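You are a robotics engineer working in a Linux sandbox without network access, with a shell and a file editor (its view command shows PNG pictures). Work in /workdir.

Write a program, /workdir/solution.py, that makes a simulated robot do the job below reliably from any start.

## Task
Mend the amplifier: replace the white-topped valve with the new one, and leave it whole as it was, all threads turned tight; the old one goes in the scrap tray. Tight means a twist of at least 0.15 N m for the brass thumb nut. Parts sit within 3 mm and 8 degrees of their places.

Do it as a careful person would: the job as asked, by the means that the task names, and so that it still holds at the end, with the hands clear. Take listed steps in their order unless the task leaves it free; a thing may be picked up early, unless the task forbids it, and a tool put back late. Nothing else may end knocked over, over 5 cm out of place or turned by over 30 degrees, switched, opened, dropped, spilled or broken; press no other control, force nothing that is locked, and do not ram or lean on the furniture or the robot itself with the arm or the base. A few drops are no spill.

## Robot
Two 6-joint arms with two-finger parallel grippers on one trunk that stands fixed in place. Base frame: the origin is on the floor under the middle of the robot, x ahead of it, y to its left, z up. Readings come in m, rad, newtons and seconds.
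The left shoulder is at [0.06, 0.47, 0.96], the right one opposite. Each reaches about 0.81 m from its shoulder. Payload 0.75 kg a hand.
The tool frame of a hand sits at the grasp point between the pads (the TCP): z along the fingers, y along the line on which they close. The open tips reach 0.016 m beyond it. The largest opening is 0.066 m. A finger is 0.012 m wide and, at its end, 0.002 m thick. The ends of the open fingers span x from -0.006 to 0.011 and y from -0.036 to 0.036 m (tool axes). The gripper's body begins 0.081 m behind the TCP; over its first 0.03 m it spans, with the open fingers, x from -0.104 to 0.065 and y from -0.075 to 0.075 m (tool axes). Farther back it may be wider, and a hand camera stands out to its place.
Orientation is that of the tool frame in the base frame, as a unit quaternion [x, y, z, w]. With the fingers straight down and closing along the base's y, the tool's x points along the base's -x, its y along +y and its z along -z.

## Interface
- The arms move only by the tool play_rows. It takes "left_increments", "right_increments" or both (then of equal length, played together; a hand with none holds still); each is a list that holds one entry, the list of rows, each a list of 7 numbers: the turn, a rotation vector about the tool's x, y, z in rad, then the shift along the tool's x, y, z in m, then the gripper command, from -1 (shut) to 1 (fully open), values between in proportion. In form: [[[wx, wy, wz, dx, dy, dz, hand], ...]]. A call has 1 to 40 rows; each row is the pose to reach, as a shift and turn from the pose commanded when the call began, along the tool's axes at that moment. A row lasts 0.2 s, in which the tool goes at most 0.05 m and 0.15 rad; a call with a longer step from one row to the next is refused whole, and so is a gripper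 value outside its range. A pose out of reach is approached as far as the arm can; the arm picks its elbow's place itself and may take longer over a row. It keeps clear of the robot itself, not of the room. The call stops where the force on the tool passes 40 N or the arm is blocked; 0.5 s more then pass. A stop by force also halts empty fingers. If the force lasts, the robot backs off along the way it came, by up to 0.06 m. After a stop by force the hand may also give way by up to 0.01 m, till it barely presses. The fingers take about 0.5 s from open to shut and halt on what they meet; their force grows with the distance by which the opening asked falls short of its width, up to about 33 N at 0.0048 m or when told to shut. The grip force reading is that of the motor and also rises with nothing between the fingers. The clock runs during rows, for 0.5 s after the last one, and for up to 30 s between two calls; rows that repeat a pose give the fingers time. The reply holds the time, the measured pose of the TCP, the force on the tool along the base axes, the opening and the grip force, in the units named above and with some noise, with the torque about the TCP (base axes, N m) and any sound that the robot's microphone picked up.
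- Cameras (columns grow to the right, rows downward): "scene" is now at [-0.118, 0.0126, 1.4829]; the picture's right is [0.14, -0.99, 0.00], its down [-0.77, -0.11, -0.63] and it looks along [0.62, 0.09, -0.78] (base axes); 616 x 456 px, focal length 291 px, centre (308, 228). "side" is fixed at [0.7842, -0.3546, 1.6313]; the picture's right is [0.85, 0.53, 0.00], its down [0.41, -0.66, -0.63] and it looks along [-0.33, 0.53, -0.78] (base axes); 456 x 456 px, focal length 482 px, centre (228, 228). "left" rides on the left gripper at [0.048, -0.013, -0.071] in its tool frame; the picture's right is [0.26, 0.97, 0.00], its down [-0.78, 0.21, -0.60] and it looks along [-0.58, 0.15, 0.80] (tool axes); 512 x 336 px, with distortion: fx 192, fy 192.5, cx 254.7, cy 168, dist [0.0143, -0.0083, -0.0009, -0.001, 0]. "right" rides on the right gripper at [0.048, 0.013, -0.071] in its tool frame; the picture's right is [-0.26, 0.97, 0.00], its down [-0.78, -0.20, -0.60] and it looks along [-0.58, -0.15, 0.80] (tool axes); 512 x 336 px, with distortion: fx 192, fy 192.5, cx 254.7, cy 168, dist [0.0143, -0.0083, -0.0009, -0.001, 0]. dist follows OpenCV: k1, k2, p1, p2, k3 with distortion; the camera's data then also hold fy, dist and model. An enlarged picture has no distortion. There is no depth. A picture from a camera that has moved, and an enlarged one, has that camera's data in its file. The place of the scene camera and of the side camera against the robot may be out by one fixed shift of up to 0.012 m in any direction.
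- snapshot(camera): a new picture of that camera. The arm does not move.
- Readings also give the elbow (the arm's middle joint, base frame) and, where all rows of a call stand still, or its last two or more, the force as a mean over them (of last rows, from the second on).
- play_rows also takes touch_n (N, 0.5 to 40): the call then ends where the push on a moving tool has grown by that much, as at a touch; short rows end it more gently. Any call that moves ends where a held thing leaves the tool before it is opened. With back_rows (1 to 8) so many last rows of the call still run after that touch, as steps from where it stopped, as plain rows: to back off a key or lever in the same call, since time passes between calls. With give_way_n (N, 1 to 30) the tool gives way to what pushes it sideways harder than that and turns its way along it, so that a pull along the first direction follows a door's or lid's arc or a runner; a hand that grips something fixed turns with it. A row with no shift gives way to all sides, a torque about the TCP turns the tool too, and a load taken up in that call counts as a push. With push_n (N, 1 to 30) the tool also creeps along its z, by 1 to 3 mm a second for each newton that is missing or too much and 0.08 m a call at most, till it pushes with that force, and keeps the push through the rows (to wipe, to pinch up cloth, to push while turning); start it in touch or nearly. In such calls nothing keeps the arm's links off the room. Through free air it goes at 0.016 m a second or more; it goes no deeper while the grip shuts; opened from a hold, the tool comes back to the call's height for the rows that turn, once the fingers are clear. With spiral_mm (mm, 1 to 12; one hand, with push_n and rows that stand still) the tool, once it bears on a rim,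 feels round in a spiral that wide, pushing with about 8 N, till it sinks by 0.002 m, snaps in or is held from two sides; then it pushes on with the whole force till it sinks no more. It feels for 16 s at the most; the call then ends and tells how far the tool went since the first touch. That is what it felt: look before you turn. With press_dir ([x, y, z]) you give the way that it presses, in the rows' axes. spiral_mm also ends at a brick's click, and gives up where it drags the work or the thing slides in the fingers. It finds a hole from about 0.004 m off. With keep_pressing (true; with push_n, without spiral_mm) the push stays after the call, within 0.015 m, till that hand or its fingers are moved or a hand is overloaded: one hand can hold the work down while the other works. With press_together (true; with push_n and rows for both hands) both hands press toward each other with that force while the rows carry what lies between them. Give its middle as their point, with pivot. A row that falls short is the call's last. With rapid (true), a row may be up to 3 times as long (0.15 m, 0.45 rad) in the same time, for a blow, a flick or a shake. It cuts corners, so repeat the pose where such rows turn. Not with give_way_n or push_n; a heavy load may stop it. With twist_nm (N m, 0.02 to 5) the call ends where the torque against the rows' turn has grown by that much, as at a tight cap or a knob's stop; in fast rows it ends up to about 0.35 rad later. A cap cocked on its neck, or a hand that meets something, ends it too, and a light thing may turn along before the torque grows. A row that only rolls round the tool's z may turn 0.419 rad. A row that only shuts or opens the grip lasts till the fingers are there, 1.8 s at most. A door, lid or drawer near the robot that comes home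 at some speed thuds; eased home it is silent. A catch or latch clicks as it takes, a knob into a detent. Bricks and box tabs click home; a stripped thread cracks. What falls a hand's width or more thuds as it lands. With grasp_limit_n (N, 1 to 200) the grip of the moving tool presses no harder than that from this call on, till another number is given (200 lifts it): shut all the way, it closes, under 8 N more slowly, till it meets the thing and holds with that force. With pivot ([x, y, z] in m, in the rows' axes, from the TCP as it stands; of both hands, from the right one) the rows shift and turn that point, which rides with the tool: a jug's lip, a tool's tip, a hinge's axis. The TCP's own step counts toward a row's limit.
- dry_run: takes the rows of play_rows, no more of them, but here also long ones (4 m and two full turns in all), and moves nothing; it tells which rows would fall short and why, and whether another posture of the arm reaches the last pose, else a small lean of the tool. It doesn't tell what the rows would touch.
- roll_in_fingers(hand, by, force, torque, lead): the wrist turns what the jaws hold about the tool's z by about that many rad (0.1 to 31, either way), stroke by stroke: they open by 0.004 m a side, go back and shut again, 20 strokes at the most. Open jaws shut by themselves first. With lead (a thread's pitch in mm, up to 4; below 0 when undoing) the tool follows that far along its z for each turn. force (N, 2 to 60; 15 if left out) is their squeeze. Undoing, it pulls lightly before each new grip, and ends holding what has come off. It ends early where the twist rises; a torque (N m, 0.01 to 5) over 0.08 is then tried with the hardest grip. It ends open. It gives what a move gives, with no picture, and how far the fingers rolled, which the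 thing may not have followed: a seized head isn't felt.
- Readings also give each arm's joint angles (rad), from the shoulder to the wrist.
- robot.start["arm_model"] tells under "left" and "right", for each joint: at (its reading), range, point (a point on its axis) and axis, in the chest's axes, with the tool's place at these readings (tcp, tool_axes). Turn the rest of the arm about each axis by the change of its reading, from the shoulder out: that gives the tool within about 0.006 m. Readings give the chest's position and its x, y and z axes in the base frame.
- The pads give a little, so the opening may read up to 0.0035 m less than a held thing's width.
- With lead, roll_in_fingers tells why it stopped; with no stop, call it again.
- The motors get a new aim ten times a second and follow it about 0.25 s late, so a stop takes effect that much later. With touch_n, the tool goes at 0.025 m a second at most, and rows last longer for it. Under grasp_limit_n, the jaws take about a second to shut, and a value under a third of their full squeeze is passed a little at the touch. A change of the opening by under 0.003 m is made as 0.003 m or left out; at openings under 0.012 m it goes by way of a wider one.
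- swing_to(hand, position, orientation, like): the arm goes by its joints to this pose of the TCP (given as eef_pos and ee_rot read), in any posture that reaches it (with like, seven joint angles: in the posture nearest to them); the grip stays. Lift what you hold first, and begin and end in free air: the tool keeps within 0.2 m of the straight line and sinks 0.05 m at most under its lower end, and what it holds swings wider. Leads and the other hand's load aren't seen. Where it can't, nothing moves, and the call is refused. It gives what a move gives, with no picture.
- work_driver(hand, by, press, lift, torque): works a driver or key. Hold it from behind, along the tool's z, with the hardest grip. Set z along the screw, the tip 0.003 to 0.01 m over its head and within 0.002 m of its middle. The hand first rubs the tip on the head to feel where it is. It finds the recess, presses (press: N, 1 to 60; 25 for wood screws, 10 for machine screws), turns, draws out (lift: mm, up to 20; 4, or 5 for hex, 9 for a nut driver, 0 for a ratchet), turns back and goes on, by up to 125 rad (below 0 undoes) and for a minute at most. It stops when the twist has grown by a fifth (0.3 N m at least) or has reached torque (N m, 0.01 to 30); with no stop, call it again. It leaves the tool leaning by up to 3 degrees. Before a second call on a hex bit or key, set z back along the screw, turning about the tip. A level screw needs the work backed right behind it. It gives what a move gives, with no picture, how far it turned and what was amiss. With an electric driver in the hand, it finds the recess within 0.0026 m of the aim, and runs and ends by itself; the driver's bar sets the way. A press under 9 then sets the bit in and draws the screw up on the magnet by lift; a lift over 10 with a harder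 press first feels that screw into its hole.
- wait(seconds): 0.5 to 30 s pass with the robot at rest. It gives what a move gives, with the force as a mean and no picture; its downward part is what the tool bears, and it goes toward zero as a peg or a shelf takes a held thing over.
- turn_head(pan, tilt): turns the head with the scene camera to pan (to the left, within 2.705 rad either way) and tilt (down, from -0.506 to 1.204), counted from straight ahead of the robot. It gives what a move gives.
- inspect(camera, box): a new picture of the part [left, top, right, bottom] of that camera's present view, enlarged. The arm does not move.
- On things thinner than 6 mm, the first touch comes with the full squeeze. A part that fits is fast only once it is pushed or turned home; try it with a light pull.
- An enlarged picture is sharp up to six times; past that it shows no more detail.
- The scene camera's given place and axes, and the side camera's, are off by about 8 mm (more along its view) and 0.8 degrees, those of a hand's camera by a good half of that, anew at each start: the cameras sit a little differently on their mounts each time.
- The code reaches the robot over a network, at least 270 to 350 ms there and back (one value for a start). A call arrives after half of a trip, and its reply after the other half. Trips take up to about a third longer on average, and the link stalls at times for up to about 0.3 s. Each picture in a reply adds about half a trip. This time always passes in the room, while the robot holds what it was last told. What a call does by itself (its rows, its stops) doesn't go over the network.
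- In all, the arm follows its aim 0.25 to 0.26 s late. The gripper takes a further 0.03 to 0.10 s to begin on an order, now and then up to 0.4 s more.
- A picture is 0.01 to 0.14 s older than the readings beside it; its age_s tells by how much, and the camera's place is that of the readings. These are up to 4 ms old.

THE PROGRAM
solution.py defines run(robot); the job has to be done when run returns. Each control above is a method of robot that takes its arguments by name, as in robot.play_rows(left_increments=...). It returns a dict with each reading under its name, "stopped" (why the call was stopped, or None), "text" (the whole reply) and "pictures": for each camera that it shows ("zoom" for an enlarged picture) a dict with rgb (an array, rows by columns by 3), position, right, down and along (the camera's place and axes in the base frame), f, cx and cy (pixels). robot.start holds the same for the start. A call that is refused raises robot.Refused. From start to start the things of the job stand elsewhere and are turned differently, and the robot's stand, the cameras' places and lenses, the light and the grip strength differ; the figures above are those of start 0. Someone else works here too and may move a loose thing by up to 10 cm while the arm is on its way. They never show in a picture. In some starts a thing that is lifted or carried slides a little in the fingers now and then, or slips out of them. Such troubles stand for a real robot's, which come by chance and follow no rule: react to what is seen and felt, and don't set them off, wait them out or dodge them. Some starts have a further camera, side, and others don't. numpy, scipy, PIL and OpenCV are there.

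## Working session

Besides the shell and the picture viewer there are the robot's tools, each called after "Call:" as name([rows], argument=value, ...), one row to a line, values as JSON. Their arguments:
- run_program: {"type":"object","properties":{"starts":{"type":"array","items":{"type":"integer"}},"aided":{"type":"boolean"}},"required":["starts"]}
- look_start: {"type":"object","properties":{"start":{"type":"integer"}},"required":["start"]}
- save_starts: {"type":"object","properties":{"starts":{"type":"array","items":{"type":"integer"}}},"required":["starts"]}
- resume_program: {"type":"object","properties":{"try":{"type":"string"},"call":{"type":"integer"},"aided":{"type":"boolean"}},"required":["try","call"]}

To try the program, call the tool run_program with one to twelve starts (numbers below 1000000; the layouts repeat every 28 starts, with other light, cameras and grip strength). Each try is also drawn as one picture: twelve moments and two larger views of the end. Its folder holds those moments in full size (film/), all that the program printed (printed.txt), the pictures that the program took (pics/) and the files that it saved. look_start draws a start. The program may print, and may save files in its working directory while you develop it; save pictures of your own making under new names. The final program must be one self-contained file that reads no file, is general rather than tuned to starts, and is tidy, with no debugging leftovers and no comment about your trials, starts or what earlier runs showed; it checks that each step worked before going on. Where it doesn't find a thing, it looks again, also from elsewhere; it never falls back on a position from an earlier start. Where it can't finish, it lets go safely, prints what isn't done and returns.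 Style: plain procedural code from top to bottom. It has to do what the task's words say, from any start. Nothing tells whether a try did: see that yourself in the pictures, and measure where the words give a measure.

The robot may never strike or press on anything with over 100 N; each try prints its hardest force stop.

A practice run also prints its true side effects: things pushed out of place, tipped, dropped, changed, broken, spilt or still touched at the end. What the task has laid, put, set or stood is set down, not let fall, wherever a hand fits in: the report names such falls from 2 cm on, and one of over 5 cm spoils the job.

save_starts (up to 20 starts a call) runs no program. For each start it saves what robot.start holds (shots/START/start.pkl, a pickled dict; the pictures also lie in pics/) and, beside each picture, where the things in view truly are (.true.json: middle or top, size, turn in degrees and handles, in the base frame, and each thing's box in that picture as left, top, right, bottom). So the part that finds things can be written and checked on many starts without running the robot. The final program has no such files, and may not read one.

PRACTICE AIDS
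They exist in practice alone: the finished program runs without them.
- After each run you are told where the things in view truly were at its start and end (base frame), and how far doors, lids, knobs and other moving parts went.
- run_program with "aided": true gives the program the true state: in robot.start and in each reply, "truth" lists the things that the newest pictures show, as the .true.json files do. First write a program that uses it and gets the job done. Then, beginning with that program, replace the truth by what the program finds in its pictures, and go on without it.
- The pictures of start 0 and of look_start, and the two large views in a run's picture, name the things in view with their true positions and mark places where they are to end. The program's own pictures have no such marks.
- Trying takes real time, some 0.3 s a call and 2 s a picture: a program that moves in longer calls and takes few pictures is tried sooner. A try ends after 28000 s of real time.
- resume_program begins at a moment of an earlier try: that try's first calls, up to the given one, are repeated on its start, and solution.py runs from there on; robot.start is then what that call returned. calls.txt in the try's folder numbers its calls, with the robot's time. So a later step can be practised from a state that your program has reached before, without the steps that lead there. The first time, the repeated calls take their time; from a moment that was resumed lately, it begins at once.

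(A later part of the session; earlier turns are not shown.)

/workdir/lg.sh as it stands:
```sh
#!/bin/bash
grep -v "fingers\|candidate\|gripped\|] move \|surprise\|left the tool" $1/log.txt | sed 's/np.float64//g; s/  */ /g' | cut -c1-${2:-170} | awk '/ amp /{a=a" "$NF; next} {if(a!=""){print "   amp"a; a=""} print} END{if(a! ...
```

```bash
cd /workdir && cat src/d_things.py src/e_nuts.py
```

```text
def sighted_place(arm, point):
    """Sights the amplifier around a point given in its frame."""
    for width, reach in ((380, 0.01), (512, 0.03)):
        if sight_amplifier(arm, photograph(arm, apply(world["amplifier"], point), width), reach):
            return
    find_amplifier(arm)
    raise Trouble("the amplifier was not where it had been")


# ---------------------------------------------------------------- finding loose things

def list_things():
    """What is known of each loose thing. Postures place its middle over the surface that it rests on."""
    turns = [spin(angle) for angle in np.radians(np.arange(0, 180, 6))]
    lying = [spin(angle) @ frame(axes=rotation((0, np.pi / 2 + slant, 0))) @ frame((0, 0, -0.05))
             for angle in np.radians(np.arange(0, 360, 10)) for slant in (-0.25, 0, 0.25)]
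    common = {"middle": (0, 0, 0), "slants": [0], "turns": [-0.1, 0, 0.1], "pose": None, "lost": True}
    world["nut"] = {side: dict(common, name="nut", model=NUT, marks=marks(NUT, [None, DARK, YELLOW]), size=0.055,
                               postures={NUT_HEIGHT: [np.eye(4)]}, width=0.023, turns=[0], side=side, height=0.0)
                    for side in (-1, 1)}
    world["bar"] = dict(common, name="bar", model=BAR, marks=BAR, size=0.24, postures={BAR_THICKNESS: turns},
                        width=0.0365)
    world["tray"] = dict(common, name="tray", model=TRAY, marks=marks(TRAY, [None, None, YELLOW]), size=0.2,
                         postures={0.026: turns}, slants=[-0.15, 0, 0.15])
    for name, model, cues in (("old valve", OLD_VALVE, [DULL, BRIGHT, None, DULL]),
                              ("new valve", NEW_VALVE, [DULL, DULL, None, BRIGHT, BRIGHT, BLUE])):
        world[name] = dict(common, name=name, model=model, marks=marks(model, cues), size=0.16, width=0.028,
                           postures={0.011: lying, 0.05: [frame((0, 0, -0.05))]}, middle=(0, 0, 0.05),
                           slants=np.arange(-3, 4) * 0.15, turns=[-0.2, 0, 0.2])


def other_arm(arm):
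    return world["left" if arm is world["right"] else "right"]


def middle_of(thing):
    return apply(thing["pose"], thing["middle"])


def close_up(arm, thing, pose):
    """A picture that just takes in a thing at that pose."""
    middle = apply(pose, thing["middle"])
    distance = norm(middle - (true_pose(arm) @ arm["mount"])[:3, 3])
    camera = photograph(arm, middle, np.clip(230 * thing["size"] / distance, 90, 512))
    camera["screens"] += placed(true_pose(other_arm(arm)), whole_fingers(reading(other_arm(arm), "width")))
    if arm["thing"] and arm["thing"] is not thing:
        camera["screens"] += screens(placed(camera["tool"] @ arm["held"], arm["thing"]["model"]))
    keep(camera, thing['name'].replace(' ', ''), guess=pose)  #DEV
    return camera


def sight(arm, thing):
    """Takes a new look at a thing where it was last seen; returns how far it is from there, or None."""
    pose, quality = settle(close_up(arm, thing, thing["pose"]), thing, thing["pose"], (0.006, 0.1))
    shift = norm(apply(pose, thing["middle"]) - middle_of(thing))
    log('sight', thing['name'], np.round(quality, 2), np.round(difference(pose @ frame(thing['middle']), thing['pose'] @ frame(thing['middle'])) * [1e3, 1e3, 1e3, 57, 57, 57], 1))  #DEV
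    thing["lost"] = quality < CONVINCING
    if thing["lost"]:
        return None
    thing["pose"] = pose
    return shift


def whiteness(camera, pose):
    """How bright the darker parts of a valve's top are, against the brightest things in the picture."""
    points = apply(pose, lathe([(0.004, 0.0935), (0.009, 0.0915), (0.012, 0.088)]))
    facing = (points - apply(pose, (0, 0, 0.08))) @ unit(camera["pose"][:3, 3] - points.mean(axis=0))
    shades = sample(camera["image"], project(camera, points[facing > np.median(facing)])[None]).min(axis=2)
    return np.percentile(shades, 30) / np.percentile(camera["image"], 97)


def is_other(thing, camera, pose):
    """Whether what was found at a pose is another thing of the same shape."""
    middle = apply(pose, thing["middle"])
    if thing["name"] == "nut":
        twin = world["nut"][-thing["side"]]
        return not twin["lost"] and norm(middle_of(twin) - middle) < 0.02
    if thing["name"].endswith("valve"):
        log('whiteness', np.round(whiteness(camera, pose), 2))  #DEV
        seated = any(norm(seat(side, 0.05)[:3, 3] - middle) < 0.035 for side in world["valves"])
        return seated or (whiteness(camera, pose) > WHITE) != (thing is world["old valve"])
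    return False


def likely_poses(arm, thing, spot):
    """Searches one picture of the surroundings of a spot, and checks the best places in enlarged pictures."""
    camera, found = photograph(arm, spot, 400), []
    keep(camera, 'search', spot=spot)  #DEV
    camera["screens"] += screens(placed(world["amplifier"], amplifier_model()))
    for level in (BOARD_TOP, CHASSIS_TOP):
        for height, postures in thing["postures"].items():
            centre = np.r_[spot[:2], on_amplifier(z=level + height)[2, 3]]
            for guess in candidates(camera, thing["marks"], postures, centre, 0.346, 3):
                middle = apply(guess, thing["middle"])
                x, y, _ = apply(inv(world["amplifier"]), middle)
                if (level == CHASSIS_TOP) != (-0.04 < x < 0.12 and abs(y) < 0.13):
                    continue
                view = close_up(arm, thing, guess)
                pose, quality = max((settle(view, thing, turned_about(guess, UP * flip, middle), (0.01, 0.2))
                                     for flip in (0, np.pi)), key=lambda f: f[1])
                log('checked', thing['name'], np.round(quality, 2), np.round(apply(pose, thing['middle']), 3))  #DEV
                if quality > 0.55 and not is_other(thing, view, pose):
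                    if quality > 0.8:
                        return [pose]
                    found.append((quality, pose))
    return [pose for _, pose in sorted(found, key=lambda f: -f[0])]


def find(arm, thing):
    """Searches the bench for a thing, from where it was last seen outward, twice over with the hand turned."""
    stand_by(other_arm(arm))
    if not arm["thing"]:
        open_hand(arm, 0.066)
    last = on_amplifier(0.05, -0.22) if thing["pose"] is None else thing["pose"]
    first = np.r_[apply(last, thing["middle"])[:2], BENCH_HEIGHT]
    spots = [on_amplifier(x, y)[:3, 3] for x in (-0.06, 0.14) for y in (-0.42, -0.22, -0.02, 0.18)]
    spots = [spot for spot in spots if norm((spot - arm["shoulder"])[:2]) < 0.78]
    for turn in (0.0, np.sign(arm["shoulder"][1])):
        for spot in [first] + sorted(spots, key=lambda spot: norm(spot - first)):
            look_at(arm, spot, 0.26, turn)
            for pose in likely_poses(arm, thing, spot):
                flip = thing is world["bar"] and pose[:3, 1] @ last[:3, 1] < 0
                thing["pose"] = pose @ spin(np.pi * flip)
                look_at(arm, middle_of(thing), 0.15, turn)
                if sight(arm, thing) is not None:
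                    return
    raise Trouble(f"the {thing['name']} was not found")


# ---------------------------------------------------------------- picking up and setting down

def take_hold(arm, thing, force):
    """Shuts the fingers on a thing; returns whether they met it."""
    width = shut_hand(arm, force)
    log('took', thing['name'], width)  #DEV
    if abs(width - thing["width"]) > 0.004:
        return False
    arm["thing"], arm["held"] = thing, inv(true_pose(arm)) @ thing["pose"]
    return True


def measure_hold(arm):
    """Looks at how the held thing sits in the fingers."""
    thing = arm["thing"]
    camera = close_up(arm, thing, true_pose(arm) @ arm["held"])
    camera.update(pose=arm["mount"], screens=placed(inv(camera["tool"]), camera["screens"]))
    held, quality = settle(camera, thing, arm["held"], (0.004, 0.06))
    log('hold', thing['name'], np.round(quality, 2), np.round(difference(held @ frame(thing['middle']), arm['held'] @ frame(thing['middle'])) * [1e3, 1e3, 1e3, 57, 57, 57], 1), 'at', np.round(held[:3, 3] * 1e3, 1), np.round(held[:3, 2], 3))  #DEV
    if quality < 0.35:
        raise Trouble(f"the {thing['name']} is not seen clearly in the hand")
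    if quality > 0.6:
        arm["held"] = held if thing is world["bar"] else squared(held, np.array([0, 1, 0]))


def pick_up(arm, thing, grips, force):
    """Picks up a loose thing with the best of the grips that the function grips offers."""
    opening, misses = thing["width"] + 0.018, 0
    for _ in range(8):
        if arm["thing"] is thing:
            return
        if thing["lost"]:
            find(arm, thing)
        grip = choose(arm, grips(arm, thing, misses), opening)
        travel(arm, backed(grip, 0.045))
        open_hand(arm, opening)
        grip = inv(thing["pose"]) @ grip
        shift = sight(arm, thing)
        if shift is None or shift > 0.015:
            continue
        move(arm, backed(thing["pose"] @ grip, 0.02), 0.01, 0.001)
        if sight(arm, thing) is None:
            continue
        grip = thing["pose"] @ grip
        move(arm, backed(grip, 0.012), 0.01, 0.001)
        if advance(arm, (grip - true_pose(arm))[:3, 3]):
            open_hand(arm, thing["width"] + 0.008)
            advance(arm, (grip - true_pose(arm))[:3, 3])
        if take_hold(arm, thing, force):
            nudge(arm, 0.025 * UP, 0.008)
            measure_hold(arm)
        else:
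            misses += 1
            open_hand(arm, opening)
            move(arm, backed(true_pose(arm), 0.04), 0.015)
    if arm["thing"] is not thing:
        raise Trouble(f"the {thing['name']} could not be picked up")


def set_down(arm, goal, room=0.018):
    """Lowers the held thing until it rests, lets go and draws back."""
    travel(arm, raised(goal, 0.035))
    move(arm, raised(goal, 0.008), 0.01)
    if not advance(arm, -0.024 * UP):
        raise Trouble(f"the {arm['thing']['name']} met nothing to rest on")
    let_go(arm, room)


def let_go(arm, room=0.018, back=0.035):
    thing = arm["thing"]
    thing.update(pose=true_pose(arm) @ arm["held"], lost=False)
    open_hand(arm, thing["width"] + room)
    move(arm, backed(true_pose(arm), back), 0.015)


def approach(arm, goal, target):
    """Comes down over a pose on the amplifier, sighting it around target; returns where that pose then is."""
    goal = inv(world["amplifier"]) @ goal
    travel(arm, within_reach(arm, raised(world["amplifier"] @ goal, 0.05)))
    sighted_place(arm, target)
    move(arm, within_reach(arm, raised(world["amplifier"] @ goal, 0.025)))
    sighted_place(arm, target)
    return world["amplifier"] @ goal


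# ---------------------------------------------------------------- the thumb nuts

def stud_point(side, height=0.0):
    """The middle of a nut's top when it stands that high over the bar."""
    return on_amplifier(0, side * STUD_Y, BAR_TOP + NUT_HEIGHT + height)[:3, 3]


def nut_grip(top, lean, yaw, offset=0.0035):
    """The tool holding a nut; offset is how far the nut lies off the wrist's axis, toward the fingers' middle."""
    axes = rotation(UP * yaw) @ rotation((0, -lean, 0)) @ DOWN
    return frame(top - 0.0055 * UP - axes @ (offset, 0, 0.0115), axes)


def nut_posture(arm, top):
    """Lean and yaw for turning a nut: upright enough to roll the wrist, or else leaning for short strokes."""
    yaw = heading(outward(arm, top))
    for lean in np.radians(np.arange(41)):
        grip = nut_grip(top, lean, yaw + (0 if lean < ROLLING_LEAN else SHORT_STROKE))
        if norm(apply(grip, (0, 0, -0.2)) - arm["shoulder"]) <= WRIST_REACH + 0.005:
            return lean, yaw
    raise Trouble("a nut is out of reach")


def swing(arm, centre, angle, free=False):
    """Turns the whole hand about the upright through centre; a positive angle undoes a nut."""
    path, start, count = [read_joints(arm)], true_pose(arm), int(abs(angle) / 0.12) + 1
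    for share in np.arange(1, count + 1) / count:
        path.append(true_joints_for(arm, turned_about(start, UP * angle * share, centre), path[-1]))
    return follow(arm, path, free)


def start_stroke(arm, top, way, rolling):
    """Brings the open fingers round a nut, wound back for a stroke: way 1 undoes it, way -1 does it up."""
    lean, yaw = nut_posture(arm, top)
    open_hand(arm, 0.038)
    if rolling:
        roll_to(arm, -way * ROLL_LIMIT)
        grip = nut_grip(top, lean, yaw, 0.0) @ spin(way * ROLL_LIMIT)
    else:
        grip = nut_grip(top, lean, yaw - way * SHORT_STROKE)
        if abs(read_joints(arm)[5]) > 1.5:
            roll_to(arm, -way * SHORT_STROKE)
        swing(arm, top, wrap(heading(grip[:3, 1]) - heading(true_pose(arm)[:3, 1])), True)
    move(arm, grip, 0.01, 0.0012, 0.002)


def go_to_nut(arm, nut):
    """Brings the open hand over a nut that is on its stud."""
    side, height = nut["side"], min(nut["height"], THREAD)
    open_hand(arm, 0.05)
    approach(arm, nut_grip(stud_point(side), *nut_posture(arm, stud_point(side))), (0, 0.06 * side, BAR_TOP))
    nut["pose"] = frame(stud_point(side, height))
    if sight(arm, nut) is None:
        world["nuts"].discard(side)
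        raise Trouble("a nut is no longer on its stud")


def grip_on_stud(arm, force):
    if shut_hand(arm, force) < 0.018:
        raise Trouble("the fingers missed a nut")


def stroke(arm, nut, way, force):
    """Turns the nut on a stud by one stroke; returns how far that carries it along the thread."""
    top = stud_point(nut["side"], min(nut["height"], THREAD))
    rolling = nut_posture(arm, top)[0] < ROLLING_LEAN
    start_stroke(arm, top, way, rolling)
    grip_on_stud(arm, force)
    if rolling:
        roll_to(arm, way * ROLL_LIMIT)
    else:
        swing(arm, top, 2 * way * SHORT_STROKE)
    return PITCH * (ROLL_LIMIT if rolling else SHORT_STROKE) / np.pi


def comes_along(arm):
    """Lifts a lightly held nut. The fingers slide off one that the thread still holds."""
    arm["thing"], start = None, true_pose(arm)[2, 3]
    for _ in range(4):
        risen = true_pose(arm)[2, 3] - start
        if risen < 0.016:
            nudge(arm, (0.022 - risen) * UP)
    play(arm, [arm["aim"]] * 4)
    log('comes along?', np.round(risen * 1e3), reading(arm, 'width'))  #DEV
    return reading(arm, "width") > 0.018


def nut_grips(arm, nut, misses):
    needed = nut_posture(arm, stud_point(nut["side"]))[0]
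    return [(abs(yaw) + 0.5 * lean + 4 * (lean < needed), nut_grip(nut["pose"][:3, 3], lean, yaw))
            for yaw in np.radians(np.arange(-180, 180, 15)) for lean in (needed, 0.0, needed + 0.25)]


def park_nut(arm):
    point = on_amplifier(-0.055, 0.18 + 0.025 * arm["thing"]["side"], BOARD_TOP + NUT_HEIGHT)[:3, 3]
    set_down(arm, choose(arm, [(abs(yaw), holding(arm, point, yaw)) for yaw in np.arange(-1.5, 1.6, 0.25)], 0.041))


def unscrew(arm, nut):
    """Undoes a nut stroke by stroke; near the thread's end it is let go only when it will not lift off."""
    side = nut["side"]
    go_to_nut(arm, nut)
    while nut["height"] < 2 * THREAD:
        nut["height"] += stroke(arm, nut, 1, LIGHT_GRIP if nut["height"] else FULL_GRIP)
        held = inv(true_pose(arm)) @ frame(stud_point(side, min(nut["height"], THREAD)))
        if nut["height"] > THREAD - 0.0007 and comes_along(arm):
            world["nuts"].discard(side)
            arm["thing"], arm["held"] = nut, held
            shut_hand(arm, FIRM_GRIP)
            measure_hold(arm)
            return
    raise Trouble("a nut does not come off")


def take_off_nut(side):
    arm, nut = world["left"], world["nut"][side]
    if side in world["nuts"]:
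        unscrew(arm, nut)
    pick_up(arm, nut, nut_grips, FIRM_GRIP)
    park_nut(arm)


def twist(arm):
    """The torque with which a nut resists being done up, as the wrist's motor feels it."""
    axis = true_pose(arm)[:3, 2]
    return np.dot(reading(arm, "torque"), axis) / axis[2]


def start_thread(arm, nut):
    """Sets the held nut on its stud and turns it until the thread holds it."""
    side = nut["side"]
    yaw = nut_posture(arm, stud_point(side))[1] + SHORT_STROKE
    for _ in range(5):
        approach(arm, holding(arm, stud_point(side, THREAD), yaw), (0, 0.07 * side, BAR_TOP))
        measure_hold(arm)
        move(arm, holding(arm, stud_point(side, THREAD + 0.005), yaw), 0.005, 0.0005)
        advance(arm, -0.012 * UP, 0.002)
        log('on stud', np.round(((true_pose(arm) @ arm['held'])[:3, 3] - stud_point(side)) * 1e3, 1))  #DEV
        swing(arm, stud_point(side), -2 * SHORT_STROKE)
        shut_hand(arm, LIGHT_GRIP)
        if not comes_along(arm):
            nut["height"] = THREAD - 0.0003
            world["nuts"].add(side)
            return
        arm["thing"] = nut
        shut_hand(arm, FIRM_GRIP)
    raise Trouble("a nut does not catch its thread")


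def tighten(arm, nut):
    """Turns a nut in small steps until it resists with the tightening torque."""
    top, friction = stud_point(nut["side"]), None
    for _ in range(10):
        start_stroke(arm, top, -1, False)
        if friction is None:
            friction = np.mean([twist(arm) for _ in range(4) if not swing(arm, top, -0.03)])
            log('friction', friction)  #DEV
        grip_on_stud(arm, FULL_GRIP)
        turned, felt = 0.0, [0.0]
        while turned < 2 * SHORT_STROKE - 0.1 and reading(arm, "width") > 0.0205:
            step = 0.15 if felt[-1] < 0.1 else 0.04
            swing(arm, top, -step)
            turned += step
            felt.append(twist(arm) - friction)
            if np.mean(felt[-2:]) > TIGHTENING_TORQUE:
                log('felt', np.round(felt, 2), reading(arm, 'width'))  #DEV
                return
        log('felt', np.round(felt, 2), reading(arm, 'width'))  #DEV
    raise Trouble("a nut does not come tight")


def put_on_nut(side):
    arm, nut = world["left"], world["nut"][side]
    if side not in world["nuts"]:
        pick_up(arm, nut, nut_grips, FIRM_GRIP)
        if np.arcsin(-arm["held"][0, 2]) < nut_posture(arm, stud_point(side))[0] - 0.12:
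            park_nut(arm)
            pick_up(arm, nut, nut_grips, FIRM_GRIP)
        start_thread(arm, nut)
        checkpoint(f'started{side}')  #DEV
    else:
        go_to_nut(arm, nut)
    step = 0.0
    while nut["height"] > step + 0.0001:
        step = stroke(arm, nut, -1, LIGHT_GRIP)
        nut["height"] -= step
    checkpoint(f'rundown{side}')  #DEV
    tighten(arm, nut)
    open_hand(arm, 0.04)
    move(arm, within_reach(arm, raised(true_pose(arm), 0.035)), 0.015)


# ---------------------------------------------------------------- the retainer bar

def bar_grip(lean=0.0):
    """The tool holding the bar across its middle, in the bar's frame, with the camera toward its y."""
    axes = rotation(UP * -np.pi / 2) @ rotation((0, -lean, 0)) @ DOWN
    return frame((0, 0, -0.0073) - axes @ (0.0035, 0, FINGER_TIP), axes)


def bar_grips(arm, bar, misses):
    return [(lean + flip, bar["pose"] @ spin(flip) @ bar_grip(lean)) for flip in (0, np.pi) for lean in (0, 0.2)]


def park_bar(arm):
    rest = on_amplifier(0.06, 0.19, BOARD_TOP + BAR_THICKNESS) @ spin(np.pi / 2)
    set_down(arm, min((rest @ spin(flip) @ inv(arm["held"]) for flip in (0, np.pi)), key=lambda pose: pose[0, 0]))


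def take_off_bar():
    arm, bar = world["left"], world["bar"]
    if world["bar on"]:
        open_hand(arm, 0.056)
        move(arm, approach(arm, on_amplifier(z=BAR_TOP) @ bar_grip(), (0, 0, BAR_TOP)), 0.01, 0.001, 0.001)
        bar.update(pose=on_amplifier(z=BAR_TOP), lost=False)
        if not take_hold(arm, bar, FULL_GRIP):
            raise Trouble("the bar was not gripped")
        nudge(arm, 0.025 * UP)
        world["bar on"] = False
        measure_hold(arm)
        checkpoint('barheld')  #DEV
    pick_up(arm, bar, bar_grips, FULL_GRIP)
    park_bar(arm)


def put_on_bar():
    arm, bar = world["left"], world["bar"]
    pick_up(arm, bar, bar_grips, FULL_GRIP)
    for _ in range(6):
        approach(arm, on_amplifier(z=BAR_TOP + 0.005) @ inv(arm["held"]), (0, 0, BAR_TOP))
        measure_hold(arm)
        move(arm, on_amplifier(z=BAR_TOP + 0.019) @ inv(arm["held"]), 0.005, 0.0005)
        advance(arm, -0.03 * UP)
        measure_hold(arm)
        off = difference(true_pose(arm) @ arm["held"], on_amplifier(z=BAR_TOP))
        log('bar', np.round(off * [1e3, 1e3, 1e3, 57, 57, 57], 1))  #DEV
        if off[2] < 0.003 and norm(off[3:5]) < 0.05:
            let_go(arm)
            world["bar on"] = True
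            return
        nudge(arm, 0.025 * UP)
    raise Trouble("the bar does not go onto its studs")
```

```bash
cd /workdir && cat src/f_valves.py src/g_run.py; cat build.py; cat lg.sh; cat devlib.py
```

```text
# ---------------------------------------------------------------- the valves

def seat(side, height=0.0):
    """The pose of a valve that stands that high over its seat, with its y along the fingers' closing line."""
    return on_amplifier(0, side * SOCKET_Y, VALVE_SEAT + height) @ spin(-np.pi / 2)


def top_grip():
    """The left hand reaching down over a valve's top, in the valve's frame."""
    axes = rotation((0, -TOP_GRIP_LEAN, 0)) @ DOWN
    return frame((0, 0, 0.053) - axes @ (0.0035, 0, FINGER_TIP), axes)


def cross_grip(station=0.036, slant=0.0):
    """The right hand across a valve, in the valve's frame; a positive slant turns the top away from the wrist."""
    axes = rotation((0, np.pi / 2 - slant, 0))
    return frame((0, 0, station) - axes @ (0.0035, 0, 0.0055), axes)


def valve_grips(arm, valve, misses):
    pose = squared(valve["pose"], np.cross(valve["pose"][:3, 2], -UP))
    upright = pose[2, 2] > 0.7
    stations = np.roll([0.036, 0.02, 0.05, 0.066], -misses)
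    options = []
    for rank, station in enumerate(stations):
        for slant in np.radians(np.arange(-45, 46, 7.5)):
            for about in np.radians(np.arange(-180, 180, 20) if upright else np.arange(-40, 41, 5)):
                for askew in (0, -0.14, 0.14):
                    grip = pose @ spin(about) @ cross_grip(station, slant) @ spin(askew)
                    cost = 0.4 * rank + abs(slant) + (slant < -0.2) + 3 * abs(askew) + 3 * abs(grip[2, 1])
                    if grip[2, 2] < -0.6 and (askew == 0 or grip[:3, 0] @ outward(arm, grip[:3, 3]) > 0.7):
                        options.append((cost, grip))
    return options


def suits_handover(held):
    """Whether a valve in the right hand offers its top to the left one."""
    station = (np.array([0.0035, 0, 0.0055]) - held[:3, 3]) @ held[:3, 2]
    return -0.22 < held[2, 2] < 0.65 and held[0, 2] < 0 and station < 0.045


def lying(point, yaw, slant=0.0, about=0.0):
    """A valve lying with its middle at a point and its top toward yaw."""
    return frame(point) @ spin(yaw) @ frame(axes=rotation((0, np.pi / 2 + slant, 0))) @ spin(about) @ frame((0, 0, -0.047))


def lay_aside(arm):
    """Lays the held valve on a free spot on the arm's own side."""
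    options = []
    for x, y in ((0.0, -0.36), (0.06, -0.34), (0.0, -0.2), (-0.11, 0.1)):
        point = on_amplifier(x, y, VALVE_RADIUS + BOARD_TOP * (y > -0.28 and x > -0.08))[:3, 3]
        if world["tray"]["lost"] or norm(middle_of(world["tray"]) - point) > 0.115:
            options += [(abs(np.sin(yaw)) + 8 * rise, lying(point + 0.04 * rise * UP, yaw, -rise) @ inv(arm["held"]))
                        for yaw in np.radians(np.arange(0, 360, 20)) for rise in (0, 0.6)]
    set_down(arm, choose(arm, options, 0.046), 0.014)


def hand_over(giver, taker):
    """Passes a valve between the hands, which meet in a V over the right end of the board."""
    valve, outward_lean = giver["thing"], rotation((0, -0.3, 0))
    place = on_amplifier(0.03, -0.19, 0.19) @ frame(axes=outward_lean @ rotation((-np.pi / 4, 0, 0))) @ frame((0, 0, -0.05))
    places = {"left": place, "right": place @ spin(np.pi / 2)}
    grip = top_grip() if taker is world["left"] else cross_grip()
    stand_by(taker)
    travel(giver, places[giver["name"]] @ inv(giver["held"]))
    measure_hold(giver)
    open_hand(taker, 0.05)
    valve["pose"] = true_pose(giver) @ giver["held"]
    for distance in (0.065, 0.045, 0.015):
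        valve["pose"] = squared(valve["pose"], places[taker["name"]][:3, 1])
        move(taker, backed(valve["pose"] @ grip, distance), 0.025, 0.003, 0.003)
        if sight(taker, valve) is None:
            raise Trouble(f"the {taker['name']} hand does not see the valve that it is to take")
    move(taker, squared(valve["pose"], places[taker["name"]][:3, 1]) @ grip, 0.01, 0.001)
    if not take_hold(taker, valve, FIRM_GRIP):
        raise Trouble(f"the {taker['name']} hand missed the valve")
    open_hand(giver, 0.048)
    move(giver, backed(true_pose(giver), 0.06), 0.015)
    stand_by(giver)
    measure_hold(taker)


def white_topped_side(arm):
    """Which of the two valves has the white top."""
    approach(arm, seat(0, 0.04) @ top_grip(), (0, 0, BAR_TOP - 0.03))
    camera = photograph(arm, seat(0, VALVE_LENGTH)[:3, 3], 400)
    keep(camera, 'tops')  #DEV
    shades = {side: whiteness(camera, seat(side)) for side in (-1, 1)}
    log('tops', shades)  #DEV
    side = max(shades, key=shades.get)
    if shades[side] < 1.3 * shades[-side]:
        raise Trouble("neither valve has a clearly white top")
    return side


def grip_in_socket(arm, valve, side, height=0.0):
    """Takes hold of a valve that stands in a socket."""
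    open_hand(arm, 0.046)
    approach(arm, seat(side, 0.025) @ top_grip(), (0, side * SOCKET_Y, SOCKET_TOP))
    move(arm, seat(side, 0.02) @ top_grip(), 0.01, 0.002)
    sighted_place(arm, (0, side * SOCKET_Y, SOCKET_TOP))
    move(arm, seat(side, height) @ top_grip(), 0.01, 0.001)
    valve.update(pose=seat(side, height), lost=False)
    if not take_hold(arm, valve, FULL_GRIP):
        raise Trouble(f"the {valve['name']} was not gripped")


def pull_old_valve(arm, side):
    """Pulls harder and harder until the valve is heard or felt to leave its socket."""
    valve, world["heard"] = world["old valve"], ""
    grip_in_socket(arm, valve, side)
    arm["thing"] = None
    for pull in (0.022, 0.032, 0.045, 0.06):
        risen = nudge(arm, pull * UP)
        log('pull', pull, np.round(risen, 4), reading(arm, 'force'), world['heard'])  #DEV
        if "pop" in world["heard"] or risen > 0.012:
            break
    if "pop" not in world["heard"] and (sight(arm, valve) or 0) < 0.008:
        raise Trouble("the old valve does not leave its socket")
    world["valves"].discard(side)
    arm["thing"] = valve
    nudge(arm, max(0.025 - risen, 0.004) * UP)
    measure_hold(arm)


def lay_in_tray(arm):
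    tray = world["tray"]
    for _ in range(6):
        if tray["lost"]:
            find(arm, tray)
        floor = tray["pose"] @ frame((0, 0, VALVE_RADIUS - TRAY_DEPTH))
        options = [(2 * abs(slant) + abs(about), floor @ lying((0, 0, 0), yaw, slant, about) @ inv(arm["held"]))
                   for yaw in (0, np.pi) for slant in (0, -0.08, 0.08, -0.16, 0.16) for about in np.arange(-0.3, 0.31, 0.05)]
        options = [(cost + 0.1 * pose[:3, 0] @ outward(arm, pose[:3, 3]), pose) for cost, pose in options]
        goal = choose(arm, options, 0.04)
        travel(arm, within_reach(arm, raised(goal, 0.08) @ frame((0.03, 0, 0))))
        goal = inv(tray["pose"]) @ goal @ arm["held"]
        shift = sight(arm, tray)
        if shift is not None and shift < 0.015:
            measure_hold(arm)
            set_down(arm, tray["pose"] @ goal @ inv(arm["held"]), 0.01)
            return
    raise Trouble("the tray does not stay in sight")


def lies_in_tray(arm, valve):
    """Looks at a loose valve and at the tray, and tells whether the one lies in the other."""
    open_hand(arm, 0.066)
    for thing in (valve, world["tray"]):
        if thing["lost"] or sight(arm, thing) is None:
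            find(arm, thing)
    place = apply(inv(world["tray"]["pose"]), middle_of(valve))
    log('in tray', np.round(place * 1e3))  #DEV
    return abs(place[0]) < 0.03 and abs(place[1]) < 0.03 and place[2] < 0.003


def scrap_old_valve():
    left, right, valve = world["left"], world["right"], world["old valve"]
    if world["tray"]["pose"] is None:
        find(right, world["tray"])
    if len(world["valves"]) == 2:
        stand_by(right)
        world["side"] = white_topped_side(left)
        pull_old_valve(left, world["side"])
        checkpoint('pulled')  #DEV
    if left["thing"]:
        hand_over(left, right)
        checkpoint('oldright')  #DEV
    for _ in range(3):
        if not right["thing"] and lies_in_tray(right, valve):
            return
        pick_up(right, valve, valve_grips, FIRM_GRIP)
        lay_in_tray(right)
        move(right, within_reach(right, raised(true_pose(right), 0.05) @ frame((0.02, 0, 0))))
    raise Trouble("the old valve does not lie in the tray")


def valve_offset(arm, side):
    """Where the held valve's end is against its seat, from new looks at both."""
    sighted_place(arm, (0, side * SOCKET_Y, SOCKET_TOP))
    measure_hold(arm)
    log('valve at', np.round(difference(true_pose(arm) @ arm['held'], seat(side)) * [1e3, 1e3, 1e3, 57, 57, 57], 1), tr('valve')[1:])  #DEV
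    return difference(true_pose(arm) @ arm["held"], seat(side))[:3]


def enter_socket(arm, side):
    """Lowers the spigot onto the socket's hole; where it stops on the rim it is lifted and tried a little aside."""
    above = SOCKET_TOP - VALVE_SEAT + 0.004
    approach(arm, seat(side, above) @ inv(arm["held"]), (0, side * SOCKET_Y, SOCKET_TOP))
    for x, y in ((0, 0), (0, 0), (0, 1), (0, -1), (1, 0), (-1, 0), (1, 1), (-1, -1), (1, -1), (-1, 1)):
        move(arm, seat(side, above + 0.005) @ inv(arm["held"]), 0.005, 0.0015)
        valve_offset(arm, side)
        move(arm, frame((0.0012 * x, 0.0012 * y, 0)) @ seat(side, above) @ inv(arm["held"]), 0.005, 0.0005)
        advance(arm, -(above + 0.006) * UP, 0.002)
        height = valve_offset(arm, side)[2]
        if height < 0.009:
            return
        nudge(arm, (above + 0.003 - height) * UP)
    raise Trouble("the new valve does not go into its socket")


def press_home(arm, side):
    """Presses the valve down until it snaps in; if nothing is heard, a light pull has to leave it there."""
    shut_hand(arm, FULL_GRIP)
    for force in (12, 26, 34, 42, 50, 58):
        press(arm, force)
        if "snap" in world["heard"]:
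            break
    else:
        shut_hand(arm, LIGHT_GRIP / 2)
        nudge(arm, 0.01 * UP)
    if valve_offset(arm, side)[2] > 0.0035:
        raise Trouble("the new valve is not fast in its socket")


def fetch_new_valve(left, right, side):
    """Gets the new valve into the left hand: from the bench by way of the right hand, or where it stands in the socket."""
    valve = world["new valve"]
    if valve["pose"] is not None and not right["thing"] and norm(valve["pose"][:3, 3] - seat(side)[:3, 3]) < 0.01:
        valve["pose"], valve["lost"] = on_amplifier(0, side * SOCKET_Y), True
        grip_in_socket(left, valve, side, 0.002)
        return
    stand_by(left)
    for _ in range(3):
        pick_up(right, valve, valve_grips, FIRM_GRIP)
        checkpoint('newright')  #DEV
        if suits_handover(right["held"]):
            hand_over(right, left)
            checkpoint('newleft')  #DEV
            return
        lay_aside(right)
    raise Trouble("the new valve sits badly in the right hand")


def fit_new_valve():
    left, side, world["heard"] = world["left"], world["side"], ""
    if not left["thing"]:
        fetch_new_valve(left, world["right"], side)
    if norm(difference(true_pose(left) @ left["held"], seat(side))[:3]) > 0.008:
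        enter_socket(left, side)
    press_home(left, side)
    world["valves"].add(side)
    let_go(left, back=0.045)


# ---------------------------------------------------------------- the job

def calibrate_cameras():
    for arm, point in ((world["right"], (0.3, -0.3, 1.1)), (world["left"], (0.36, 0.12, 1.11))):
        move(arm, reaching(arm, point, 0))
        calibrate_camera(arm)


def survey():
    """Lets each hand see the amplifier, which ties both arms to it."""
    left, right = world["left"], world["right"]
    stand_by(right)
    find_amplifier(left)
    stand_by(left)
    find_amplifier(right)
    look_at(right, on_amplifier(0.02, -0.1, 0.08)[:3, 3], 0.2, -0.6)
    sight_amplifier(right, photograph(right), 0.03)
    stand_by(right)


def check_the_whole():
    """A last look at both nuts."""
    for side in (1, -1):
        go_to_nut(world["left"], world["nut"][side])


def free_hands():
    """Opens each empty hand and draws it back from whatever it is near."""
    for arm in (world["left"], world["right"]):
        if not arm["thing"] and true_pose(arm)[2, 3] < TRAVEL_HEIGHT + 0.05:
            open_hand(arm, max(reading(arm, "width"), 0.046))
            move(arm, backed(true_pose(arm), 0.045), 0.015)


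def empty_hand(arm):
    """Sets down what a hand still holds at its resting place."""
    if arm["thing"]:
        {"nut": park_nut, "bar": park_bar}.get(arm["thing"]["name"], lay_aside)(arm)


def lower_and_let_go(arm):
    """Sets down what a hand still holds on whatever is straight below."""
    if arm["thing"]:
        advance(arm, (BENCH_HEIGHT - true_pose(arm)[2, 3]) * UP)
        let_go(arm)


def attempt(step, *arguments):
    """Runs a step; returns what went wrong, or None."""
    try:
        step(*arguments)
    except (Trouble, world["robot"].Refused) as trouble:
        log('TROUBLE', step.__name__, trouble)  #DEV
        return str(trouble)
    return None


def work(steps):
    """Takes the steps in order, each again after a mishap; returns the names of those that are not done."""
    for index, (name, *step) in enumerate(steps):
        for _ in range(ATTEMPTS):
            log('STEP', name)  #DEV
            trouble = attempt(*step)
            if trouble is None:
                checkpoint(name.replace(' ', '_'))  #DEV
                break
            print(f"{name}: {trouble}")
            attempt(free_hands)
        else:
            return [name for name, *_ in steps[index:]]
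    return []


STEPS = [("calibrate the cameras", calibrate_cameras),
         ("find the amplifier", survey),
         ("take off the left nut", take_off_nut, 1),
         ("take off the right nut", take_off_nut, -1),
         ("take off the bar", take_off_bar),
         ("scrap the old valve", scrap_old_valve),
         ("fit the new valve", fit_new_valve),
         ("put on the bar", put_on_bar),
         ("put on the right nut", put_on_nut, -1),
         ("put on the left nut", put_on_nut, 1),
         ("check the whole", check_the_whole)]


def run(robot):
    set_up(robot)
    list_things()
    not_done = work(STEPS)
    for arm in (world["left"], world["right"]):
        for step in (empty_hand, lower_and_let_go, stand_by):
            attempt(step, arm)
    print("Not done: " + ", ".join(not_done) if not_done else "The amplifier is mended.")
import sys,glob,re
src=''.join(open(f).read() for f in sorted(glob.glob('/workdir/src/*.py')))
WRAP='''
_run = run
def run(robot):
    import traceback
    try: _run(Counted(robot))
    except Exception: log('CRASH', traceback.format_exc()[-900:]); print('crash')
'''
if sys.argv[1]=='final':
    src=''.join(l for l in src.splitlines(True) if not l.rstrip().endswith('#DEV'))
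    open('/workdir/solution.py','w').write(src.rstrip()+'\n')
else:
    dev=open('/workdir/dev.py').read()
    open('/workdir/devlib.py','w').write(src+dev)
    if sys.argv[1]!='lib': open('/workdir/solution.py','w').write(src+dev+(open(sys.argv[1]).read() if sys.argv[1]!='dev' else '')+WRAP)
# undefined-name check
import builtins,symtable
code=open('/workdir/devlib.py' if sys.argv[1]=='lib' else '/workdir/solution.py').read()
< truncated lines 361-1736 >
...ange(0, 360, 20)) for rise in (0, 0.6)]
    set_down(arm, choose(arm, options, 0.046), 0.014)


def hand_over(giver, taker):
    """Passes a valve between the hands, which meet in a V over the right end of the board."""
    valve, outward_lean = giver["thing"], rotation((0, -0.3, 0))
    place = on_amplifier(0.03, -0.19, 0.19) @ frame(axes=outward_lean @ rotation((-np.pi / 4, 0, 0))) @ frame((0, 0, -0.05))
    places = {"left": place, "right": place @ spin(np.pi / 2)}
    grip = top_grip() if taker is world["left"] else cross_grip()
    stand_by(taker)
    travel(giver, places[giver["name"]] @ inv(giver["held"]))
    measure_hold(giver)
    open_hand(taker, 0.05)
    valve["pose"] = true_pose(giver) @ giver["held"]
    for distance in (0.065, 0.045, 0.015):
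        valve["pose"] = squared(valve["pose"], places[taker["name"]][:3, 1])
        move(taker, backed(valve["pose"] @ grip, distance), 0.025, 0.003, 0.003)
        if sight(taker, valve) is None:
            raise Trouble(f"the {taker['name']} hand does not see the valve that it is to take")
    move(taker, squared(valve["pose"], places[taker["name"]][:3, 1]) @ grip, 0.01, 0.001)
    if not take_hold(taker, valve, FIRM_GRIP):
        raise Trouble(f"the {taker['name']} hand missed the valve")
    open_hand(giver, 0.048)
    move(giver, backed(true_pose(giver), 0.06), 0.015)
    stand_by(giver)
    measure_hold(taker)


def white_topped_side(arm):
    """Which of the two valves has the white top."""
    approach(arm, seat(0, 0.04) @ top_grip(), (0, 0, BAR_TOP - 0.03))
    camera = photograph(arm, seat(0, VALVE_LENGTH)[:3, 3], 400)
    keep(camera, 'tops')  #DEV
    shades = {side: whiteness(camera, seat(side)) for side in (-1, 1)}
    log('tops', shades)  #DEV
    side = max(shades, key=shades.get)
    if shades[side] < 1.3 * shades[-side]:
        raise Trouble("neither valve has a clearly white top")
    return side


def grip_in_socket(arm, valve, side, height=0.0):
    """Takes hold of a valve that stands in a socket."""
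    open_hand(arm, 0.046)
    approach(arm, seat(side, 0.025) @ top_grip(), (0, side * SOCKET_Y, SOCKET_TOP))
    move(arm, seat(side, 0.02) @ top_grip(), 0.01, 0.002)
    sighted_place(arm, (0, side * SOCKET_Y, SOCKET_TOP))
    move(arm, seat(side, height) @ top_grip(), 0.01, 0.001)
    valve.update(pose=seat(side, height), lost=False)
    if not take_hold(arm, valve, FULL_GRIP):
        raise Trouble(f"the {valve['name']} was not gripped")


def pull_old_valve(arm, side):
    """Pulls harder and harder until the valve is heard or felt to leave its socket."""
    valve, world["heard"] = world["old valve"], ""
    grip_in_socket(arm, valve, side)
    arm["thing"] = None
    for pull in (0.022, 0.032, 0.045, 0.06):
        risen = nudge(arm, pull * UP)
        log('pull', pull, np.round(risen, 4), reading(arm, 'force'), world['heard'])  #DEV
        if "pop" in world["heard"] or risen > 0.012:
            break
    if "pop" not in world["heard"] and (sight(arm, valve) or 0) < 0.008:
        raise Trouble("the old valve does not leave its socket")
    world["valves"].discard(side)
    arm["thing"] = valve
    nudge(arm, max(0.025 - risen, 0.004) * UP)
    measure_hold(arm)


def lay_in_tray(arm):
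    tray = world["tray"]
    for _ in range(6):
        if tray["lost"]:
            find(arm, tray)
        floor = tray["pose"] @ frame((0, 0, VALVE_RADIUS - TRAY_DEPTH))
        options = [(2 * abs(slant) + abs(about), floor @ lying((0, 0, 0), yaw, slant, about) @ inv(arm["held"]))
                   for yaw in (0, np.pi) for slant in (0, -0.08, 0.08, -0.16, 0.16) for about in np.arange(-0.3, 0.31, 0.05)]
        options = [(cost + 0.1 * pose[:3, 0] @ outward(arm, pose[:3, 3]), pose) for cost, pose in options]
        goal = choose(arm, options, 0.04)
        travel(arm, within_reach(arm, raised(goal, 0.08) @ frame((0.03, 0, 0))))
        goal = inv(tray["pose"]) @ goal @ arm["held"]
        shift = sight(arm, tray)
        if shift is not None and shift < 0.015:
            measure_hold(arm)
            set_down(arm, tray["pose"] @ goal @ inv(arm["held"]), 0.01)
            return
    raise Trouble("the tray does not stay in sight")


def lies_in_tray(arm, valve):
    """Looks at a loose valve and at the tray, and tells whether the one lies in the other."""
    open_hand(arm, 0.066)
    for thing in (valve, world["tray"]):
        if thing["lost"] or sight(arm, thing) is None:
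            find(arm, thing)
    place = apply(inv(world["tray"]["pose"]), middle_of(valve))
    log('in tray', np.round(place * 1e3))  #DEV
    return abs(place[0]) < 0.03 and abs(place[1]) < 0.03 and place[2] < 0.003


def scrap_old_valve():
    left, right, valve = world["left"], world["right"], world["old valve"]
    if world["tray"]["pose"] is None:
        find(right, world["tray"])
    if len(world["valves"]) == 2:
        stand_by(right)
        world["side"] = white_topped_side(left)
        pull_old_valve(left, world["side"])
        checkpoint('pulled')  #DEV
    if left["thing"]:
        hand_over(left, right)
        checkpoint('oldright')  #DEV
    for _ in range(3):
        if not right["thing"] and lies_in_tray(right, valve):
            return
        pick_up(right, valve, valve_grips, FIRM_GRIP)
        lay_in_tray(right)
        move(right, within_reach(right, raised(true_pose(right), 0.05) @ frame((0.02, 0, 0))))
    raise Trouble("the old valve does not lie in the tray")


def valve_offset(arm, side):
    """Where the held valve's end is against its seat, from new looks at both."""
    sighted_place(arm, (0, side * SOCKET_Y, SOCKET_TOP))
    measure_hold(arm)
    log('valve at', np.round(difference(true_pose(arm) @ arm['held'], seat(side)) * [1e3, 1e3, 1e3, 57, 57, 57], 1), tr('valve')[1:])  #DEV
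    return difference(true_pose(arm) @ arm["held"], seat(side))[:3]


def enter_socket(arm, side):
    """Lowers the spigot onto the socket's hole; where it stops on the rim it is lifted and tried a little aside."""
    above = SOCKET_TOP - VALVE_SEAT + 0.004
    approach(arm, seat(side, above) @ inv(arm["held"]), (0, side * SOCKET_Y, SOCKET_TOP))
    for x, y in ((0, 0), (0, 0), (0, 1), (0, -1), (1, 0), (-1, 0), (1, 1), (-1, -1), (1, -1), (-1, 1)):
        move(arm, seat(side, above + 0.005) @ inv(arm["held"]), 0.005, 0.0015)
        valve_offset(arm, side)
        move(arm, frame((0.0012 * x, 0.0012 * y, 0)) @ seat(side, above) @ inv(arm["held"]), 0.005, 0.0005)
        advance(arm, -(above + 0.006) * UP, 0.002)
        height = valve_offset(arm, side)[2]
        if height < 0.009:
            return
        nudge(arm, (above + 0.003 - height) * UP)
    raise Trouble("the new valve does not go into its socket")


def press_home(arm, side):
    """Presses the valve down until it snaps in; if nothing is heard, a light pull has to leave it there."""
    shut_hand(arm, FULL_GRIP)
    for force in (12, 26, 34, 42, 50, 58):
        press(arm, force)
        if "snap" in world["heard"]:
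            break
    else:
        shut_hand(arm, LIGHT_GRIP / 2)
        nudge(arm, 0.01 * UP)
    if valve_offset(arm, side)[2] > 0.0035:
        raise Trouble("the new valve is not fast in its socket")


def fetch_new_valve(left, right, side):
    """Gets the new valve into the left hand: from the bench by way of the right hand, or where it stands in the socket."""
    valve = world["new valve"]
    if valve["pose"] is not None and not right["thing"] and norm(valve["pose"][:3, 3] - seat(side)[:3, 3]) < 0.01:
        valve["pose"], valve["lost"] = on_amplifier(0, side * SOCKET_Y), True
        grip_in_socket(left, valve, side, 0.002)
        return
    stand_by(left)
    for _ in range(3):
        pick_up(right, valve, valve_grips, FIRM_GRIP)
        checkpoint('newright')  #DEV
        if suits_handover(right["held"]):
            hand_over(right, left)
            checkpoint('newleft')  #DEV
            return
        lay_aside(right)
    raise Trouble("the new valve sits badly in the right hand")


def fit_new_valve():
    left, side, world["heard"] = world["left"], world["side"], ""
    if not left["thing"]:
        fetch_new_valve(left, world["right"], side)
    if norm(difference(true_pose(left) @ left["held"], seat(side))[:3]) > 0.008:
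        enter_socket(left, side)
    press_home(left, side)
    world["valves"].add(side)
    let_go(left, back=0.045)


# ---------------------------------------------------------------- the job

def calibrate_cameras():
    for arm, point in ((world["right"], (0.3, -0.3, 1.1)), (world["left"], (0.36, 0.12, 1.11))):
        move(arm, reaching(arm, point, 0))
        calibrate_camera(arm)


def survey():
    """Lets each hand see the amplifier, which ties both arms to it."""
    left, right = world["left"], world["right"]
    stand_by(right)
    find_amplifier(left)
    stand_by(left)
    find_amplifier(right)
    look_at(right, on_amplifier(0.02, -0.1, 0.08)[:3, 3], 0.2, -0.6)
    sight_amplifier(right, photograph(right), 0.03)
    stand_by(right)


def check_the_whole():
    """A last look at both nuts."""
    for side in (1, -1):
        go_to_nut(world["left"], world["nut"][side])


def free_hands():
    """Opens each empty hand and draws it back from whatever it is near."""
    for arm in (world["left"], world["right"]):
        if not arm["thing"] and true_pose(arm)[2, 3] < TRAVEL_HEIGHT + 0.05:
            open_hand(arm, max(reading(arm, "width"), 0.046))
            move(arm, backed(true_pose(arm), 0.045), 0.015)


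def empty_hand(arm):
    """Sets down what a hand still holds at its resting place."""
    if arm["thing"]:
        {"nut": park_nut, "bar": park_bar}.get(arm["thing"]["name"], lay_aside)(arm)


def lower_and_let_go(arm):
    """Sets down what a hand still holds on whatever is straight below."""
    if arm["thing"]:
        advance(arm, (BENCH_HEIGHT - true_pose(arm)[2, 3]) * UP)
        let_go(arm)


def attempt(step, *arguments):
    """Runs a step; returns what went wrong, or None."""
    try:
        step(*arguments)
    except (Trouble, world["robot"].Refused) as trouble:
        log('TROUBLE', step.__name__, trouble)  #DEV
        return str(trouble)
    return None


def work(steps):
    """Takes the steps in order, each again after a mishap; returns the names of those that are not done."""
    for index, (name, *step) in enumerate(steps):
        for _ in range(ATTEMPTS):
            log('STEP', name)  #DEV
            trouble = attempt(*step)
            if trouble is None:
                checkpoint(name.replace(' ', '_'))  #DEV
                break
            print(f"{name}: {trouble}")
            attempt(free_hands)
        else:
            return [name for name, *_ in steps[index:]]
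    return []


STEPS = [("calibrate the cameras", calibrate_cameras),
         ("find the amplifier", survey),
         ("take off the left nut", take_off_nut, 1),
         ("take off the right nut", take_off_nut, -1),
         ("take off the bar", take_off_bar),
         ("scrap the old valve", scrap_old_valve),
         ("fit the new valve", fit_new_valve),
         ("put on the bar", put_on_bar),
         ("put on the right nut", put_on_nut, -1),
         ("put on the left nut", put_on_nut, 1),
         ("check the whole", check_the_whole)]


def run(robot):
    set_up(robot)
    list_things()
    not_done = work(STEPS)
    for arm in (world["left"], world["right"]):
        for step in (empty_hand, lower_and_let_go, stand_by):
            attempt(step, arm)
    print("Not done: " + ", ".join(not_done) if not_done else "The amplifier is mended.")


# ======================= dev harness
import pickle, os
np.set_printoptions(precision=4, suppress=True, linewidth=200)
DEV = {'seen': set(), 'n': 0, 'shots': 0, 'truth': {}, 'show': True}
def log(*a): print(f"[{DEV['n']} t{world['reply']['clock']:.0f}]", *a, file=open('log.txt', 'a'))
def said(arm, stop):
    t = ' | '.join(l for l in world['reply']['text'].split('\n') if l and not l.startswith(('left_', 'right_', 'chest', 'head', 'clock', 'left joints', 'right joints', 'Played', 'played')))
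    if t.strip() and t not in DEV.setdefault('seen', set()) or stop: log('SAID', arm['name'], stop, '::', t[:400])
    if not stop and 'sound' not in t.lower(): DEV['seen'].add(t)
def truth(r):
    DEV['last'] = r.get('truth', [])
    for t in r.get('truth', []): DEV['truth'][t['name']] = [u for u in r['truth'] if u['name'] == t['name']]
def tr(*names):
    return [(t['name'][:6], t.get('centre'), t.get('yaw'), t.get('tilt')) for t in DEV.get('last', []) if t['name'] in names]
def state(arm, tag=''):
    p = inv(world['amplifier']) @ true_pose(arm)
    log(tag, arm['name'][0], 'p', np.round(p[:3, 3] * 1e3, 1), 'q6 %.2f' % read_joints(arm)[5], 'lead', np.round((joints_for(arm, arm['aim'], read_joints(arm)) - read_joints(arm)) * 1e3).astype(int), 'F', reading(arm, 'force'), 'T', reading(arm, 'torque'), 'w', reading(arm, 'width'), reading(arm, 'finger_force'))
def overlay(camera, pose, model, s=1.5):
    im = cv2.resize((255 * (camera['image'][..., ::-1] / 255) ** .8).astype(np.uint8), None, fx=s, fy=s, interpolation=cv2.INTER_CUBIC)
    P, n, c, w = outline(camera, pose, model)
    if len(P):
        uv = project(camera, P); off, w = find_edges(camera, uv, n, c, 2)
        for q, o, a in zip(uv, off, w):
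            cv2.circle(im, tuple(np.round(((q + .5) * s - .5) * 16).astype(int).tolist()), 14, (0, 255, 0) if abs(o) < 1 and a > .3 else (255, 0, 255), -1, cv2.LINE_AA, 4)
    return im
def show(cameras, pose, model, quality):
    if not DEV['show']: return
    for camera in cameras:
        im = overlay(camera, pose, model); cv2.putText(im, 'q%.2f' % quality, (5, im.shape[0] - 8), 0, .6, (0, 255, 255), 2)
        DEV['shots'] += 1; cv2.imwrite(f"f{DEV['n']:04d}_{DEV['shots']:03d}.jpg", im, [1, 88])
def keep(camera, tag, **more):
    pickle.dump(dict(camera=dict(camera, image=camera['image'].astype(np.uint8)), amplifier=world.get('amplifier'), truth=DEV.get('last'), **more), open(f"k{DEV['n']:04d}_{tag}.pkl", 'wb'))
def checkpoint(name):
    pickle.dump(({k: v for k, v in world.items() if k != 'robot'}, DEV['n']), open(f'cp_{name}.pkl', 'wb')); log('CHECKPOINT', name)
def restore(robot, path):
    w, DEV['n'] = pickle.load(open(path, 'rb')); world.update(w); world['robot'] = robot
class Counted:
    def __init__(s, r): s.r = r; s.start = r.start; s.Refused = r.Refused
    def __getattr__(s, k):
        f = getattr(s.r, k)
        def g(**kw):
            out = f(**kw); DEV['n'] += 1; return out
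        return g

def side_view(side):
    st = world['robot'].start['pictures']['scene'] if 'scene0' not in world else world['scene0']
    cam = {'pose': picture_pose(st), 'f': st['f'], 'centre': np.array([st['cx'], st['cy']])}
    u, v = project(cam, seat(side, 0.04)[:3, 3])
    p = world['robot'].inspect(camera='scene', box=[int(u - 30), int(v - 26), int(u + 30), int(v + 19)])['pictures']['zoom']
    cv2.imwrite(f"s{DEV['n']:04d}.jpg", p['rgb'][..., ::-1])
```

```bash
cd /workdir && python3 build.py dev
```

```text
(no output)
```

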